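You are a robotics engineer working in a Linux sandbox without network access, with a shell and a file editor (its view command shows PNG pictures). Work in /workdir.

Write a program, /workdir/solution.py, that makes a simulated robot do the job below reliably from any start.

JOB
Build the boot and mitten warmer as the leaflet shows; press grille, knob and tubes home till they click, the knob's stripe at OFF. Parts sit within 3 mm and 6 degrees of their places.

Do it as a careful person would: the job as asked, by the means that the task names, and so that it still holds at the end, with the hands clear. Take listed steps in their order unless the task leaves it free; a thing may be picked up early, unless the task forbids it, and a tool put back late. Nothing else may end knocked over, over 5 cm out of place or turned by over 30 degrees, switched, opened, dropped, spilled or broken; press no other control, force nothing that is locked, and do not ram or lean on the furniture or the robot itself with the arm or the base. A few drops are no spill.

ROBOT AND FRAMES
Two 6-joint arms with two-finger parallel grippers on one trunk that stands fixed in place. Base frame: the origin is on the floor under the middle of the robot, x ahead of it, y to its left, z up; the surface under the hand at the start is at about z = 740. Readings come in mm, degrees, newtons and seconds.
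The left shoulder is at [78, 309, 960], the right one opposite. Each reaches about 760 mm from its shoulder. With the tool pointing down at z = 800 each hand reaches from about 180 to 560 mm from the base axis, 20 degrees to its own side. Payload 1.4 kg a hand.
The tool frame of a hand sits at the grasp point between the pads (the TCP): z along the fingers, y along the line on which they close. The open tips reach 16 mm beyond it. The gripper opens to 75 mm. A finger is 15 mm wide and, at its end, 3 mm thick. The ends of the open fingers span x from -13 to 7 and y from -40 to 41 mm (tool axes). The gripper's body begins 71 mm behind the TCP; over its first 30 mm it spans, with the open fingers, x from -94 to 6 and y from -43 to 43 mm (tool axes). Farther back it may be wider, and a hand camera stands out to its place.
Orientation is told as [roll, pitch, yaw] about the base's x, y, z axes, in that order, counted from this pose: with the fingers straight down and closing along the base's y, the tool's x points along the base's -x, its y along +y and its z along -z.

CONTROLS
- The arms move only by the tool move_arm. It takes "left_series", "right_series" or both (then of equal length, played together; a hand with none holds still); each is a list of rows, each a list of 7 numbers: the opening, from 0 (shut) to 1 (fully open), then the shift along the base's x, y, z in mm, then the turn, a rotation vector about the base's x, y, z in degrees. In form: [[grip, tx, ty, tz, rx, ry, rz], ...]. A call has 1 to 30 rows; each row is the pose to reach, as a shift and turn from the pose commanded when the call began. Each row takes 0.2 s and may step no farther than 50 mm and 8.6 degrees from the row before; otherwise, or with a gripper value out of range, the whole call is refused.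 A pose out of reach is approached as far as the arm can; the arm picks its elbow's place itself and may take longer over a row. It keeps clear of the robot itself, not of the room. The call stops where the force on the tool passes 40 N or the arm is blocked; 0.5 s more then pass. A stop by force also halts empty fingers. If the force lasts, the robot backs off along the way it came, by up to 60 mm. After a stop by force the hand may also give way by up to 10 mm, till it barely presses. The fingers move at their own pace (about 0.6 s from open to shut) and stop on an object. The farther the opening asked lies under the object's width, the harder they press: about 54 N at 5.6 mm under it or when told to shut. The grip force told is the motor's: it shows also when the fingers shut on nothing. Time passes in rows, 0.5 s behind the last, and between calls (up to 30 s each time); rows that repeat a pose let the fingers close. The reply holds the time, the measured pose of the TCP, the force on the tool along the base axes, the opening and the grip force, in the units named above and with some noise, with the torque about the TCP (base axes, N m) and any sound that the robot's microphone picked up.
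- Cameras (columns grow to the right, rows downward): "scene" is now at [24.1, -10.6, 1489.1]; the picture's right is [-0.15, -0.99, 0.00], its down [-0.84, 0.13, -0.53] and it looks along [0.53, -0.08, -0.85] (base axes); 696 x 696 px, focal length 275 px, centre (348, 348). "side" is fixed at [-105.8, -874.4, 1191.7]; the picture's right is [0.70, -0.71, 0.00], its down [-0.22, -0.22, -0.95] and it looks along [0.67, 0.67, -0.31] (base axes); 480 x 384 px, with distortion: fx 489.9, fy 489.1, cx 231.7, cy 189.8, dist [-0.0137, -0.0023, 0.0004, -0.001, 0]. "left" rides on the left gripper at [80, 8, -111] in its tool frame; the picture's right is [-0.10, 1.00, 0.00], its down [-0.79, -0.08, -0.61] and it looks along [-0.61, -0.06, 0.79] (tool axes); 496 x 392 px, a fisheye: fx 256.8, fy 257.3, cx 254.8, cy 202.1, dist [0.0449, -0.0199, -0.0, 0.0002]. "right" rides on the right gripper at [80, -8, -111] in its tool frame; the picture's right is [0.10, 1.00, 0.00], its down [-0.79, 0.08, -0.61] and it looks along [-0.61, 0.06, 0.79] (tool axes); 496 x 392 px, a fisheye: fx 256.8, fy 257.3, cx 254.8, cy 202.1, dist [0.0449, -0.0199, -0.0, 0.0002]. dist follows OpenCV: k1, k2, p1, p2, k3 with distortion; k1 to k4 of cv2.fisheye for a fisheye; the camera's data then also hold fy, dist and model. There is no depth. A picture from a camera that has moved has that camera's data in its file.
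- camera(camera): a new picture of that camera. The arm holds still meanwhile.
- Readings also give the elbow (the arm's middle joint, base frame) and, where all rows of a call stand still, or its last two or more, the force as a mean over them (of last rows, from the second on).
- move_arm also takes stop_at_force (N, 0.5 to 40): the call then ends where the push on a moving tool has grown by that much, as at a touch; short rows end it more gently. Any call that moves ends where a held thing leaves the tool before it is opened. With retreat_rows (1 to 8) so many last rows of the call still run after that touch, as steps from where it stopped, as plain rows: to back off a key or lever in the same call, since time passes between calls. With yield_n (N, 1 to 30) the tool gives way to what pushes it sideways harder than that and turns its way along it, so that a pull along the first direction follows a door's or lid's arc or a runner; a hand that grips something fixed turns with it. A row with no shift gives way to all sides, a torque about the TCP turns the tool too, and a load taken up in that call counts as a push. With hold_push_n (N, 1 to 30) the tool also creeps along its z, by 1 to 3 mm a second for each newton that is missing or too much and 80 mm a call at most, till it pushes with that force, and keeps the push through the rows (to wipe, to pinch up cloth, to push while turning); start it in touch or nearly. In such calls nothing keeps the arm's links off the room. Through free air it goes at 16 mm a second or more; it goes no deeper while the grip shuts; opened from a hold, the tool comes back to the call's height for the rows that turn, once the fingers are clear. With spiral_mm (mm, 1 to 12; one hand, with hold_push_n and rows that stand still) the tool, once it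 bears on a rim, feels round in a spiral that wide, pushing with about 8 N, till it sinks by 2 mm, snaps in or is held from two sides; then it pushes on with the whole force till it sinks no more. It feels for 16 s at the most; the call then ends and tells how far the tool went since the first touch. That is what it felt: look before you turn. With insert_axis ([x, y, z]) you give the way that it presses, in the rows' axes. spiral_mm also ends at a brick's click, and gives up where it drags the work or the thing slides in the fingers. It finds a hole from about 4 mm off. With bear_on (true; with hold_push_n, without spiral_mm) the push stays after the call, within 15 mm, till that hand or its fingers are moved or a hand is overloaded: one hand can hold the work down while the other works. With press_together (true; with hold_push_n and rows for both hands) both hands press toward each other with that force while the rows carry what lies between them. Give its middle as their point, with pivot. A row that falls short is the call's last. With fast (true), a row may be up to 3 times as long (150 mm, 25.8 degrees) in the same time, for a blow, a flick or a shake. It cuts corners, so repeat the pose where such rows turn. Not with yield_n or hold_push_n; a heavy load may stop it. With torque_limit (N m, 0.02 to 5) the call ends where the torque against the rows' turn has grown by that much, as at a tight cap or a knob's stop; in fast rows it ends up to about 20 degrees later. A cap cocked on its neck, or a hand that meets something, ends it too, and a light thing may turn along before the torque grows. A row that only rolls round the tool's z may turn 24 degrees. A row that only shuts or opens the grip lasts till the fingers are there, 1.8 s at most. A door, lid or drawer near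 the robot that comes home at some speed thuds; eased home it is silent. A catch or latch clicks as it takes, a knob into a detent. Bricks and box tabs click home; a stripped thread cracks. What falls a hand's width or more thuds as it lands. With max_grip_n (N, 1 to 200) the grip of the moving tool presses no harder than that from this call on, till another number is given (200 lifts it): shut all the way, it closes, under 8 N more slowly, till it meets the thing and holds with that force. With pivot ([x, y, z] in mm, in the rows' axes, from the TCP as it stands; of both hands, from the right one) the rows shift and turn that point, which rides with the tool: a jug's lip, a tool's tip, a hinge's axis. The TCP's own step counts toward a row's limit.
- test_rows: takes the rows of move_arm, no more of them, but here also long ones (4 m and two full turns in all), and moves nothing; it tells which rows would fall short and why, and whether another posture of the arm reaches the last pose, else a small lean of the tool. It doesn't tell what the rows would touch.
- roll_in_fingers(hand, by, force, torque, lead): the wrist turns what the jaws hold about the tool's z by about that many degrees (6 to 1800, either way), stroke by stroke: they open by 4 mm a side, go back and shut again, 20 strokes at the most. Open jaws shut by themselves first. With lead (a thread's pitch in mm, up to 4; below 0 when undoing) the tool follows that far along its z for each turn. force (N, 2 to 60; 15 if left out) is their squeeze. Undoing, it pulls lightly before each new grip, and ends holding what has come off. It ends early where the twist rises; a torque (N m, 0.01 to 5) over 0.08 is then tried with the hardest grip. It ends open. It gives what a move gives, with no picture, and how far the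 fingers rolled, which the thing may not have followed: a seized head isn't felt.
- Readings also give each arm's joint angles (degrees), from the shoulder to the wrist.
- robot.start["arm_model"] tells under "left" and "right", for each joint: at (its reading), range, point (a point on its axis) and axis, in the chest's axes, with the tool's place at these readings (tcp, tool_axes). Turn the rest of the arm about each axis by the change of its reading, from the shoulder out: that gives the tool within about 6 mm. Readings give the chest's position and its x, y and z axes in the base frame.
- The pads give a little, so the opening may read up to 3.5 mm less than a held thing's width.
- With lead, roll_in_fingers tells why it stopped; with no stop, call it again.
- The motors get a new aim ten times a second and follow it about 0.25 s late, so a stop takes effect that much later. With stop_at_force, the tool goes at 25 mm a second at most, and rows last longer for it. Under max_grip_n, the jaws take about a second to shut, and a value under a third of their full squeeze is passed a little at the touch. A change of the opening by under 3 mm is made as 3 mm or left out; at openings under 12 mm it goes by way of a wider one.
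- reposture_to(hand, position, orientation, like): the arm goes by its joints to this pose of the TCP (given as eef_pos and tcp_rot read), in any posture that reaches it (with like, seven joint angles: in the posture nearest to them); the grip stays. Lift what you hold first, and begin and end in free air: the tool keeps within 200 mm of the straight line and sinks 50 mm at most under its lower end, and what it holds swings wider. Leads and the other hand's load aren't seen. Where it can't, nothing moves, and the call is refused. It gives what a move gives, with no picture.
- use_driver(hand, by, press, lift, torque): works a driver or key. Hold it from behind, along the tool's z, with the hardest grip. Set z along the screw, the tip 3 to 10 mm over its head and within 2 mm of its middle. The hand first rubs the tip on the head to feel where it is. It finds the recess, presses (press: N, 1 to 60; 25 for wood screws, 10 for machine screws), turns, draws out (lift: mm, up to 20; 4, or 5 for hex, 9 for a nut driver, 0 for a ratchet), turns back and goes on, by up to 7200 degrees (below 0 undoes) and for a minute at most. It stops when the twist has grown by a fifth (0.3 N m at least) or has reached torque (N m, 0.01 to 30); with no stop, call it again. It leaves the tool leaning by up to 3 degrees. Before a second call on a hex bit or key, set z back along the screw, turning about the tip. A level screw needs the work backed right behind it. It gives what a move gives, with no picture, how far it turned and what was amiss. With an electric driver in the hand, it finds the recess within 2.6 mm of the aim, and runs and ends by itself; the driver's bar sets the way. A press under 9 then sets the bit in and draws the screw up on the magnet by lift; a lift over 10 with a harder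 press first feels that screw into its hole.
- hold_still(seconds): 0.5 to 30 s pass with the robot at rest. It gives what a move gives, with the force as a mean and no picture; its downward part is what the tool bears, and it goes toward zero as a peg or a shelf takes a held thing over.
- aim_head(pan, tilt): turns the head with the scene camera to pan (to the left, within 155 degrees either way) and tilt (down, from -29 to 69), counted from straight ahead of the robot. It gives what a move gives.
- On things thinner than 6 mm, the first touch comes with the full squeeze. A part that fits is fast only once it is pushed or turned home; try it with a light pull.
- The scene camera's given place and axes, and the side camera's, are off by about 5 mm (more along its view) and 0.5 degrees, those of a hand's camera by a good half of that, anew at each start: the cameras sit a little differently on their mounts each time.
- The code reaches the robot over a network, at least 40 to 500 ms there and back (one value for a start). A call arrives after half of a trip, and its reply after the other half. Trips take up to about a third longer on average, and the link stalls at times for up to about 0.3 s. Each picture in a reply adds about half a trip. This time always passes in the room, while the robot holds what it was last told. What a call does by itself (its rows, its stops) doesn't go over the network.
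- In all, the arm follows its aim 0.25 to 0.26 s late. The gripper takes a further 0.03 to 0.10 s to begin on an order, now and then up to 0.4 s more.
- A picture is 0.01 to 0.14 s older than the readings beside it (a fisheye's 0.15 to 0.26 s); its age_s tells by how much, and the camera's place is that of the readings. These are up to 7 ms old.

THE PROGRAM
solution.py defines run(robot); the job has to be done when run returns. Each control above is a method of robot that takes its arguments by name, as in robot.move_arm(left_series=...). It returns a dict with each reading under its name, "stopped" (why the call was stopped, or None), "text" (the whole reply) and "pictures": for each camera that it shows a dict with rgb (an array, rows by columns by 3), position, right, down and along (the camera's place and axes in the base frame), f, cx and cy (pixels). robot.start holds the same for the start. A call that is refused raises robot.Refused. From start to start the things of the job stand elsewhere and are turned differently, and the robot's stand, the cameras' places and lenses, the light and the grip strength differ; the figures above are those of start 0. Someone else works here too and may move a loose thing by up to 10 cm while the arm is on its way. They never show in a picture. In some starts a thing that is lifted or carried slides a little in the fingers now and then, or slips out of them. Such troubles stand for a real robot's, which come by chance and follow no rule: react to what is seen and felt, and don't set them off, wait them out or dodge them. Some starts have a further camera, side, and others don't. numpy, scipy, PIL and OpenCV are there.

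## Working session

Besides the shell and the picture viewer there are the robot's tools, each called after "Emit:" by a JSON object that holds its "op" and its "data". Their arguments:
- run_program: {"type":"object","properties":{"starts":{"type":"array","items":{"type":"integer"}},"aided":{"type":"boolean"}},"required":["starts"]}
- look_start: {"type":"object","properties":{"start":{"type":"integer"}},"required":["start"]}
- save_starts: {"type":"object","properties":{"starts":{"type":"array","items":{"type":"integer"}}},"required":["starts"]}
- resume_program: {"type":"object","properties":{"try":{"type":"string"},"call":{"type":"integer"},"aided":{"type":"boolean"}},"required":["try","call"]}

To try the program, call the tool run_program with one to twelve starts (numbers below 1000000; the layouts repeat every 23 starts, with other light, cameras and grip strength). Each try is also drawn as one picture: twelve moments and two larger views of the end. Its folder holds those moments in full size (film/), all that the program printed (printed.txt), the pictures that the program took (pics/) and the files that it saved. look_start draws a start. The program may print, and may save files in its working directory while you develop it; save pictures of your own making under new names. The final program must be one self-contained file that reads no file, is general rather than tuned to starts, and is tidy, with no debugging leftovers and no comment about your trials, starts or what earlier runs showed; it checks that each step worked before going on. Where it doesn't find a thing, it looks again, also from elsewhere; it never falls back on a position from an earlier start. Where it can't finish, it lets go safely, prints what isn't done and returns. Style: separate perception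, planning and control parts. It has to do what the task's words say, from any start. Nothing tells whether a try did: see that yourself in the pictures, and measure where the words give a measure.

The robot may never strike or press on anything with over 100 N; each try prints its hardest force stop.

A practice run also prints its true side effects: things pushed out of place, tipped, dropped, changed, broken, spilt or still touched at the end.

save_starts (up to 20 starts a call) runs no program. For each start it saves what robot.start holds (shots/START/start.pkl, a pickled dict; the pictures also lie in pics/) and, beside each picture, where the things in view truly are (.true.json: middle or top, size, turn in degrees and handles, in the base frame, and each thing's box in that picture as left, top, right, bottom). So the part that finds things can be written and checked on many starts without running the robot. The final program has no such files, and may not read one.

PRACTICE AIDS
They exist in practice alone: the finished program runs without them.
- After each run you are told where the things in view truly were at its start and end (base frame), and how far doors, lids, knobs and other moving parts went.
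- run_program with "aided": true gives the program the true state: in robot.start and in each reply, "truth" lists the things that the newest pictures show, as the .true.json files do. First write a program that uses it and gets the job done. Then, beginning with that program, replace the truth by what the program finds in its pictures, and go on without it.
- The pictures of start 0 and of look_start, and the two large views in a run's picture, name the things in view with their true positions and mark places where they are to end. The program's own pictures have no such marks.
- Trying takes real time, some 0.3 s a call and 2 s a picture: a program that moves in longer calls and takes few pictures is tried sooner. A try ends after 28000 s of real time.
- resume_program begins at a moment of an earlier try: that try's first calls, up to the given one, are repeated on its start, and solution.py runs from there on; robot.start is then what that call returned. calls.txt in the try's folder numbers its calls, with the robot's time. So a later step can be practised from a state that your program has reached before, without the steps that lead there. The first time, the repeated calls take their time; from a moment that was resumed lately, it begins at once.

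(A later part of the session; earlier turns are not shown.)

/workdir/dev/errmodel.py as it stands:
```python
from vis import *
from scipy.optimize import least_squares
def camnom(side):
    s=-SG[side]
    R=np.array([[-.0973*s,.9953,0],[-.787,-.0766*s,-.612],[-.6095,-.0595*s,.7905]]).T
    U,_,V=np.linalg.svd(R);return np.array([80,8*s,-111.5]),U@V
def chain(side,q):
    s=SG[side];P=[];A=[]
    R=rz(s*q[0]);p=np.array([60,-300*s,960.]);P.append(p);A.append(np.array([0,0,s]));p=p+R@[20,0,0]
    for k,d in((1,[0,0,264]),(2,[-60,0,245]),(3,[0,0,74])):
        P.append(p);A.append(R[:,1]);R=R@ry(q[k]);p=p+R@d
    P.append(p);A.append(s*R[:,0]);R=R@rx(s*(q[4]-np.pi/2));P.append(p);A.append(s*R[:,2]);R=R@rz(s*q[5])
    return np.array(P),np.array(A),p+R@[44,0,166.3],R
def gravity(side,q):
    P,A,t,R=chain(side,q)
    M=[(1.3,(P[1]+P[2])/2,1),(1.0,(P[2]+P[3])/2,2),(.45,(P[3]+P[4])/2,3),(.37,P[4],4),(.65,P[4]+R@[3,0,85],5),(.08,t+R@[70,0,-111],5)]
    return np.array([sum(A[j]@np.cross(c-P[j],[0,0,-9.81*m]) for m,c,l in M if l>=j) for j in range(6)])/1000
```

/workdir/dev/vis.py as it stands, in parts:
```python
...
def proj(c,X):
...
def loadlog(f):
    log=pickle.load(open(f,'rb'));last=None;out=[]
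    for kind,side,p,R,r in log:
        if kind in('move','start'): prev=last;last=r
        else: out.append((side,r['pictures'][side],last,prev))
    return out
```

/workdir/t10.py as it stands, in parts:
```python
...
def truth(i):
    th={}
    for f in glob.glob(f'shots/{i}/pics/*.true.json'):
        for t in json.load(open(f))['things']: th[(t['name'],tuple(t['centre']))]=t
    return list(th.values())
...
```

View /workdir/view/a.png

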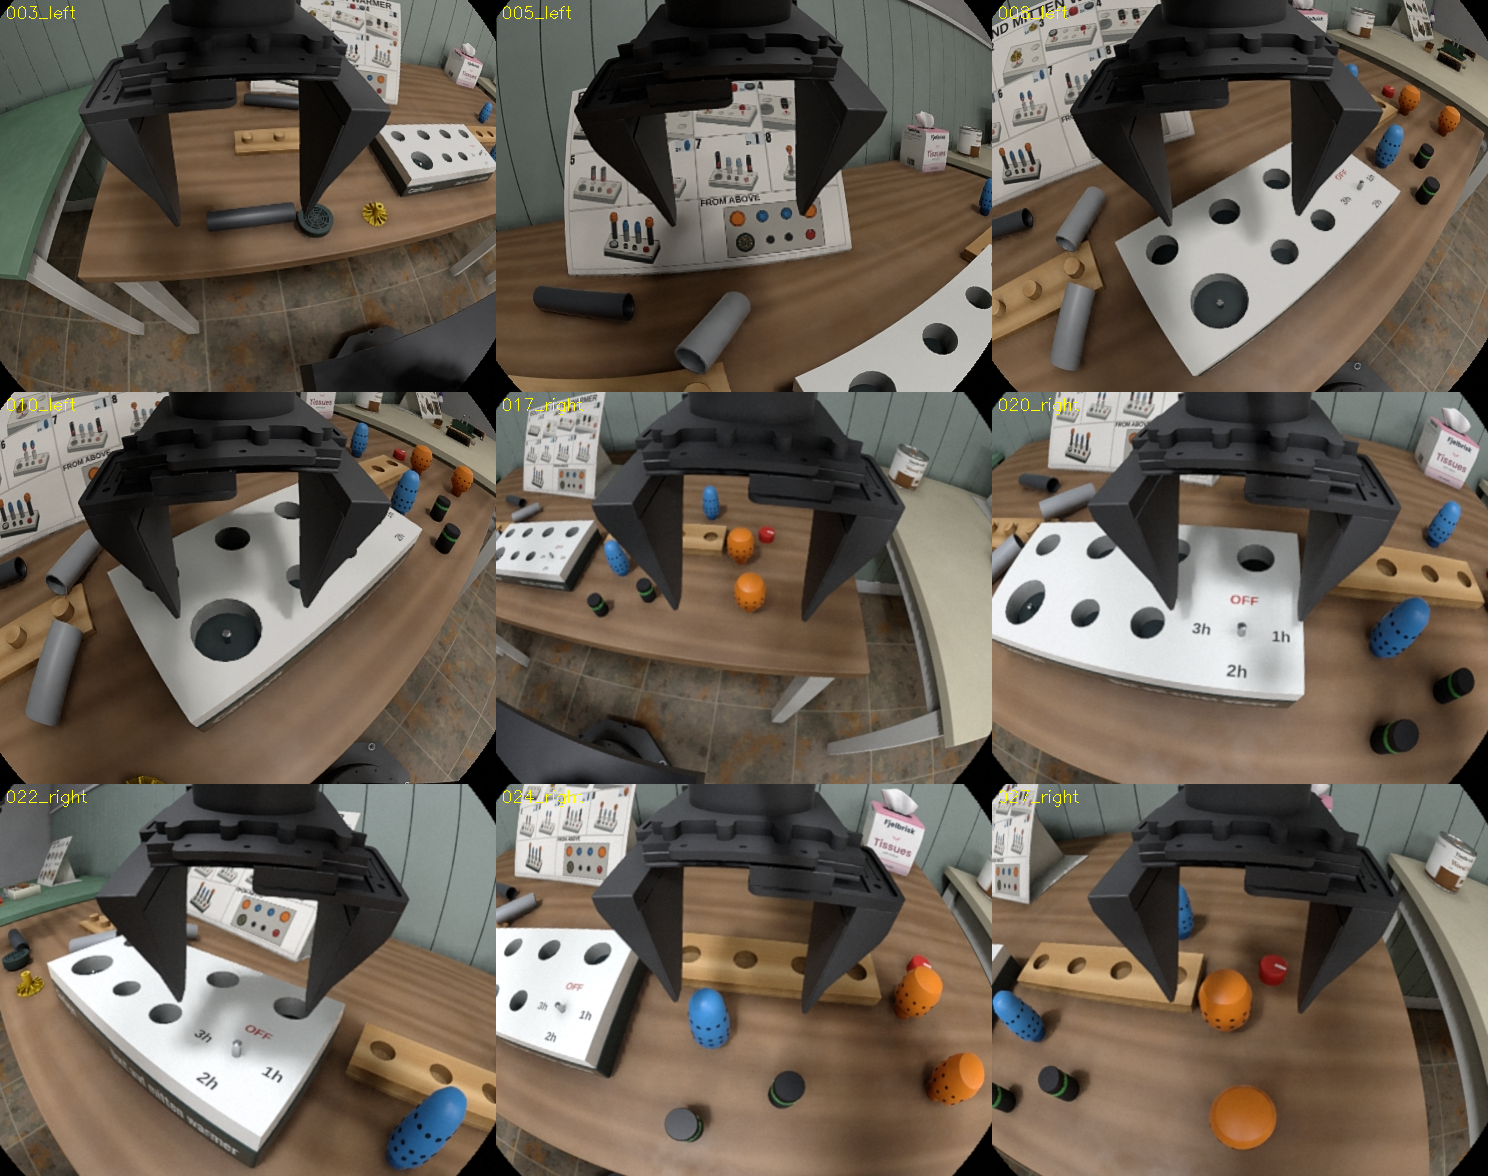

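View /workdir/view/m0.png

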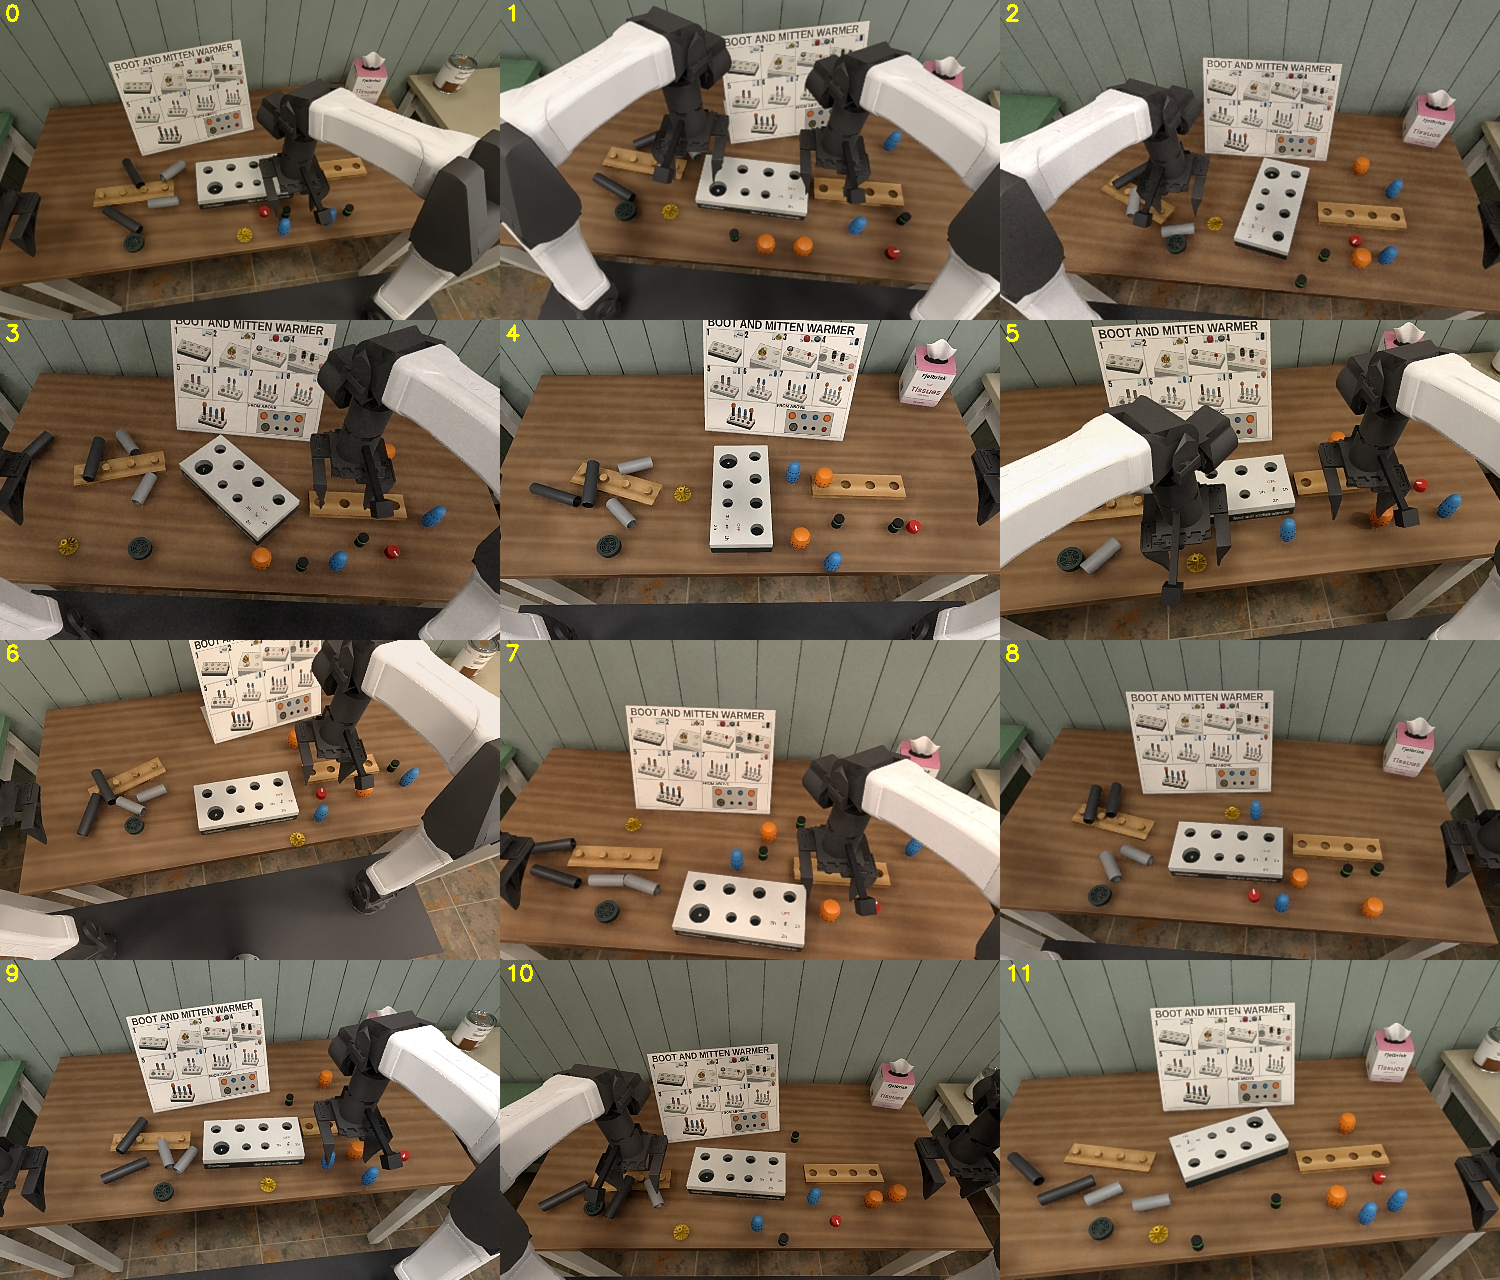

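```bash
cd /workdir; cat > /tmp/l.py <<'E'
import sys; sys.path.insert(0,'.')
from t10 import *
for i in range(23):
    th=truth(i); s=pickle.load(open(f'shots/{i}/start.pkl','rb'))
    f=lambda n:[(int(t['centre'][0]),int(t['centre'][1]),int(t['yaw'])) for t in th if t['name']==n]
    print(i,'base',f('blower base'),'board',f('tube board'),'rack',f('nozzle rack'),'L',np.round(s['left_eef_pos']),'R',np.round(s['right_eef_pos']),s['head pan, tilt'],round(s['pictures']['scene']['f']),np.round(s['pictures']['scene']['position']),len(th))
print({t['name'] for i in range(23) for t in truth(i)})
E
python /tmp/l.py
```

```text
0 base [(537, -79, -90)] board [(552, 275, -89)] rack [(550, -370, -90)] L [280. 430. 975.] R [ 296. -156.  978.] [-8.6, 57.9] 275 [  24.  -11. 1489.] 16
1 base [(430, 30, -93)] board [(495, 368, -97)] rack [(450, -270, -90)] L [ 305.  135. 1014.] R [ 315. -115.  978.] [5.0, 61.8] 290 [  20.    6. 1484.] 16
2 base [(504, -13, 168)] board [(502, 412, -116)] rack [(500, -270, -90)] L [335. 202. 979.] R [ 272. -452.  977.] [5.9, 55.9] 290 [  27.    8. 1492.] 16
3 base [(480, 46, -134)] board [(540, 381, -75)] rack [(450, -270, -90)] L [259. 466. 977.] R [ 303. -146. 1004.] [2.4, 62.5] 321 [  19.    3. 1484.] 16
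4 base [(462, 6, -180)] board [(519, 352, -108)] rack [(503, -312, -92)] L [254. 474. 977.] R [ 268. -453. 1005.] [-0.7, 62.1] 316 [  20.   -1. 1484.] 16
5 base [(541, -23, -89)] board [(544, 297, -89)] rack [(550, -320, -90)] L [267.  58. 977.] R [ 320. -231.  978.] [-7.1, 58.3] 359 [  24.   -9. 1488.] 16
6 base [(419, -81, -90)] board [(586, 288, -69)] rack [(500, -420, -90)] L [293. 411. 976.] R [ 310. -242. 1007.] [-10.1, 67.4] 262 [  12.  -10. 1478.] 16
7 base [(363, 36, -94)] board [(504, 400, -88)] rack [(500, -220, -90)] L [245. 484. 974.] R [ 309. -127.  979.] [4.4, 52.6] 324 [  30.    6. 1496.] 16
8 base [(452, 88, -90)] board [(544, 455, -102)] rack [(500, -220, -90)] L [ 204.  511. 1025.] R [ 300. -399.  976.] [4.2, 56.6] 301 [  26.    5. 1491.] 16
9 base [(547, -76, -93)] board [(600, 245, -94)] rack [(600, -370, -90)] L [290. 415. 975.] R [ 314. -239. 1010.] [-6.0, 57.1] 286 [  25.   -8. 1490.] 16
10 base [(492, 24, -95)] board [(474, 369, -86)] rack [(500, -320, -90)] L [320. 233. 977.] R [ 292. -415. 1005.] [-0.3, 54.4] 264 [  29.   -0. 1494.] 16
11 base [(664, -9, 107)] board [] rack [(600, -320, -90)] L [255. 472. 977.] R [ 267. -457.  976.] [-5.7, 50.9] 340 [  32.   -8. 1498.] 15
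12 base [(574, -66, -47)] board [(592, 270, -101)] rack [(550, -370, -90)] L [280. 435. 976.] R [ 325. -224. 1013.] [-15.4, 62.8] 304 [  17.  -17. 1483.] 16
13 base [(460, -50, -90)] board [(500, 270, -90)] rack [(472, -409, -88)] L [260. 470. 976.] R [ 308. -129. 1013.] [1.4, 53.9] 268 [  29.    2. 1494.] 16
14 base [(571, 48, -90)] board [] rack [(600, -270, -90)] L [ 317.  238. 1031.] R [ 290. -419. 1010.] [3.1, 49.5] 349 [  34.    4. 1500.] 15
15 base [(486, 43, 89)] board [(550, 370, -90)] rack [(550, -270, -90)] L [231. 499. 978.] R [ 287. -426.  978.] [-0.1, 63.6] 320 [  18.   -0. 1482.] 16
16 base [(565, -71, 1)] board [] rack [(550, -370, -90)] L [ 270.  454. 1018.] R [ 253. -473.  977.] [-1.7, 52.7] 295 [  30.   -2. 1496.] 15
17 base [(557, 111, -101)] board [(550, 420, -90)] rack [(550, -220, -90)] L [337. 393. 977.] R [ 305. -377.  977.] [10.7, 63.8] 340 [  18.   12. 1479.] 16
18 base [(486, 93, 179)] board [(550, 370, -90)] rack [(550, -270, -90)] L [ 285.  172. 1031.] R [ 283. -430.  976.] [8.3, 57.6] 302 [  25.   10. 1490.] 16
19 base [(456, -41, -89)] board [(579, 290, -97)] rack [(500, -370, -90)] L [ 294.  158. 1017.] R [ 313. -117.  978.] [-12.6, 60.1] 272 [  21.  -15. 1486.] 16
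20 base [(510, 100, -90)] board [(541, 465, -74)] rack [(550, -220, -90)] L [ 290.  268. 1012.] R [ 298. -396.  974.] [6.2, 56.1] 358 [  26.    8. 1491.] 16
21 base [(468, 27, -89)] board [(569, 341, -93)] rack [(550, -270, -90)] L [256. 472. 976.] R [ 269. -457.  976.] [1.6, 53.4] 361 [  30.    2. 1495.] 16
22 base [(442, 68, -20)] board [(496, 336, -88)] rack [(450, -270, -90)] L [262. 466. 977.] R [ 248. -113. 1026.] [-2.7, 59.8] 332 [  23.   -3. 1487.] 16
{'charcoal cartridge', 'mitten nozzle', 'long air tube', 'timer knob', 'tube board', 'fan grille', 'nozzle rack', 'fan impeller', 'short air tube', 'blower base', 'boot nozzle'}
```

```bash
cd /workdir; ls runs/005_start21/pics | head -60; cat > /tmp/f.py <<'E'
import sys; sys.path.insert(0,'/workdir/dev')
from errmodel import *
L=loadlog('runs/005_start21/log.pkl')
ims=[]
for side,c,last,prev in L:
    print(side,last.get(side+'_width'),last.get(side+'_eef_pos'),c['rgb'].shape,[k for k in c if k!='rgb'])
    ims.append(c['rgb'][::-1,::-1,::-1])
for run in ('004_start21','004_start8'):
  for side,c,last,prev in loadlog(f'runs/{run}/log.pkl')[::3]:
    im=c['rgb'].reshape(-1,3).astype(float);s=im.sum(1);w=im[(s>np.percentile(s,93))]
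    t=im[(im[:,0]>1.25*im[:,1])&(im[:,0]<1.55*im[:,1])&(im[:,1]>1.15*im[:,2])&(im[:,1]<1.6*im[:,2])&(im[:,0]>50)]
    print(run,side,np.median(w,0),np.median(t,0),im.mean())
E
python /tmp/f.py
```

```text
000_left.json
000_left.png
000_right.json
000_right.png
000_scene.json
000_scene.png
000_side.json
000_side.png
003_scene.json
003_scene.png
005_scene.json
005_scene.png
009_scene.json
009_scene.png
011_scene.json
011_scene.png
014_scene.json
014_scene.png
016_scene.json
016_scene.png
020_left.json
020_left.png
022_left.json
022_left.png
024_left.json
024_left.png
027_left.json
027_left.png
032_left.json
032_left.png
034_left.json
034_left.png
036_left.json
036_left.png
039_left.json
039_left.png
041_left.json
041_left.png
043_left.json
043_left.png
049_right.json
049_right.png
051_right.json
051_right.png
053_right.json
053_right.png
056_right.json
056_right.png
058_right.json
058_right.png
060_right.json
060_right.png
scene None None (696, 696, 3) ['position', 'right', 'down', 'along', 'f', 'cx', 'cy', 'age_s']
scene None None (696, 696, 3) ['position', 'right', 'down', 'along', 'f', 'cx', 'cy', 'age_s']
scene None None (696, 696, 3) ['position', 'right', 'down', 'along', 'f', 'cx', 'cy', 'age_s']
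scene None None (696, 696, 3) ['position', 'right', 'down', 'along', 'f', 'cx', 'cy', 'age_s']
scene None None (696, 696, 3) ['position', 'right', 'down', 'along', 'f', 'cx', 'cy', 'age_s']
scene None None (696, 696, 3) ['position', 'right', 'down', 'along', 'f', 'cx', 'cy', 'age_s']
left 75.0 [678.9, 289.1, 904.8] (392, 496, 3) ['position', 'right', 'down', 'along', 'f', 'cx', 'cy', 'fy', 'dist', 'model', 'age_s']
left 75.0 [679.6, 260.5, 1006.4] (392, 496, 3) ['position', 'right', 'down', 'along', 'f', 'cx', 'cy', 'fy', 'dist', 'model', 'age_s']
left 75.0 [651.5, 100.5, 1003.1] (392, 496, 3) ['position', 'right', 'down', 'along', 'f', 'cx', 'cy', 'fy', 'dist', 'model', 'age_s']
left 75.0 [649.2, 95.7, 903.0] (392, 496, 3) ['position', 'right', 'down', 'along', 'f', 'cx', 'cy', 'fy', 'dist', 'model', 'age_s']
left 75.0 [447.2, 28.4, 841.1] (392, 496, 3) ['position', 'right', 'down', 'along', 'f', 'cx', 'cy', 'fy', 'dist', 'model', 'age_s']
left 60.0 [448.4, 27.2, 841.7] (392, 496, 3) ['position', 'right', 'down', 'along', 'f', 'cx', 'cy', 'fy', 'dist', 'model', 'age_s']
left 45.0 [448.2, 26.4, 841.6] (392, 496, 3) ['position', 'right', 'down', 'along', 'f', 'cx', 'cy', 'fy', 'dist', 'model', 'age_s']
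left 30.0 [449.4, 26.7, 841.6] (392, 496, 3) ['position', 'right', 'down', 'along', 'f', 'cx', 'cy', 'fy', 'dist', 'model', 'age_s']
left 15.0 [449.0, 27.0, 841.5] (392, 496, 3) ['position', 'right', 'down', 'along', 'f', 'cx', 'cy', 'fy', 'dist', 'model', 'age_s']
left 0.0 [449.4, 26.6, 841.4] (392, 496, 3) ['position', 'right', 'down', 'along', 'f', 'cx', 'cy', 'fy', 'dist', 'model', 'age_s']
right 75.0 [450.8, 31.2, 840.7] (392, 496, 3) ['position', 'right', 'down', 'along', 'f', 'cx', 'cy', 'fy', 'dist', 'model', 'age_s']
right 60.0 [451.2, 31.7, 840.0] (392, 496, 3) ['position', 'right', 'down', 'along', 'f', 'cx', 'cy', 'fy', 'dist', 'model', 'age_s']
right 45.0 [450.3, 31.1, 837.3] (392, 496, 3) ['position', 'right', 'down', 'along', 'f', 'cx', 'cy', 'fy', 'dist', 'model', 'age_s']
right 30.0 [450.3, 30.9, 839.2] (392, 496, 3) ['position', 'right', 'down', 'along', 'f', 'cx', 'cy', 'fy', 'dist', 'model', 'age_s']
right 15.0 [450.1, 31.2, 839.1] (392, 496, 3) ['position', 'right', 'down', 'along', 'f', 'cx', 'cy', 'fy', 'dist', 'model', 'age_s']
right 0.0 [450.5, 31.1, 839.2] (392, 496, 3) ['position', 'right', 'down', 'along', 'f', 'cx', 'cy', 'fy', 'dist', 'model', 'age_s']
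004_start21 scene [224. 220. 219.] [126.  97.  71.] 108.6382771557229
004_start21 left [196. 195. 190.] [107.  83.  60.] 78.1923260231512
004_start21 left [200. 199. 194.] [106.  82.  59.] 81.82087825049375
004_start21 left [192. 190. 186.] [98. 75. 54.] 88.13577326091728
004_start21 left [159. 154. 148.] [96. 74. 53.] 63.267035947443496
004_start21 left [206. 205. 199.] [109.  84.  60.] 92.57565455617731
004_start21 left [177. 174. 169.] [96. 73. 52.] 75.29209869431644
004_start21 scene [229. 225. 223.] [125.  96.  70.] 109.4450382866517
004_start21 left [189. 188. 183.] [106.  82.  60.] 74.44564166392364
004_start21 left [214. 213. 207.] [109.  84.  60.] 94.09105839916612
004_start21 left [206. 203. 197.] [113.  87.  63.] 88.65623628483651
004_start21 right [246. 249. 251.] [128. 101.  75.] 110.55337427309634
004_start21 right [239. 240. 242.] [130. 102.  77.] 117.67193843263112
004_start21 right [211. 212. 212.] [110.  86.  63.] 93.80524467851657
004_start21 right [217. 219. 218.] [127. 100.  75.] 107.0822052611367
004_start21 right [220. 222. 224.] [112.  87.  65.] 102.0437102260259
004_start21 right [215. 217. 216.] [101.  78.  57.] 83.7092522492868
004_start21 scene [233. 228. 227.] [122.  94.  69.] 110.1775354240983
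004_start21 right [241. 242. 242.] [133. 105.  79.] 98.46386911619487
004_start21 right [255. 255. 255.] [139. 110.  82.] 109.0648264346061
004_start21 right [227. 228. 228.] [119.  93.  69.] 112.4788940777924
004_start8 scene [191. 179. 168.] [115.  84.  55.] 91.87678840775972
004_start8 left [254. 228. 201.] [145. 104.  70.] 101.16956399495282
004_start8 left [246. 218. 193.] [141. 101.  67.] 113.48966733870968
004_start8 left [225. 200. 177.] [137.  99.  67.] 85.75764106045644
004_start8 left [229. 204. 180.] [128.  90.  60.] 78.33216754443713
004_start8 left [221. 193. 170.] [125.  87.  58.] 86.91111545424621
004_start8 left [225. 199. 176.] [134.  94.  62.] 90.20785673140225
004_start8 scene [190. 178. 167.] [114.  83.  55.] 92.22236328555071
004_start8 left [255. 239. 213.] [148. 107.  74.] 96.25048860269915
004_start8 left [244. 217. 192.] [148. 102.  66.] 100.94526621132324
004_start8 left [238. 212. 188.] [131.  94.  64.] 105.05906263715164
004_start8 right [230. 220. 202.] [124.  94.  63.] 92.95946140552995
004_start8 right [208. 198. 182.] [110.  82.  54.] 75.77540391156462
004_start8 right [209. 200. 184.] [123.  92.  61.] 81.99758613122668
004_start8 right [226. 216. 199.] [122.  91.  62.] 92.1781462585034
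004_start8 right [218. 209. 192.] [127.  95.  62.] 95.13531208854509
004_start8 right [229. 219. 202.] [119.  88.  58.] 102.77137165350011
004_start8 scene [198. 187. 175.] [111.  81.  54.] 95.26928232483375
004_start8 right [219. 210. 192.] [122.  91.  61.] 103.49409905091069
004_start8 right [210. 201. 185.] [119.  89.  59.] 89.08595292955891
004_start8 right [216. 208. 192.] [124.  93.  64.] 83.50144180656133
```

```bash
cd /workdir; cat > /tmp/f.py <<'E'
import sys; sys.path.insert(0,'/workdir/dev')
from errmodel import *
L=loadlog('runs/005_start21/log.pkl')
out=[]
for k in (10,13,16,19):
    side,c,last,prev=L[k]; w=last[side+'_width']
    im=(255*(c['rgb']/255.)**.6).astype(np.uint8)[:,:,::-1]
    S=3;im=cv2.resize(im,None,fx=S,fy=S,interpolation=cv2.INTER_CUBIC)
    p,R=camnom(side)
    def draw(P,col):
        P=np.array(P,float);P=np.concatenate([np.linspace(a,b,8) for a,b in zip(P,P[1:])])
        for u in proj(c,(P-p)@R): cv2.circle(im,tuple(np.round((u+.5)*S-.5).astype(int)),1,col,-1)
    for s in(-1,1):
        draw([(7,s*w/2,-71),(7,s*w/2,16),(7,s*(w/2+3),16),(7,s*(w/2+25),-50),(7,s*(w/2+25),-71)],(0,255,0))
        draw([(7,s*w/2,16),(-7,s*w/2,16),(-13,s*w/2,8),(-50,s*w/2,-36),(-94,s*w/2,-56)],(0,0,255))
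    out.append(im[::-1,::-1][100:760,200:1250])
cv2.imwrite('view/a.png',np.vstack([np.hstack(out[:2]),np.hstack(out[2:])]))
E
python /tmp/f.py
```

```text
(no output)
```

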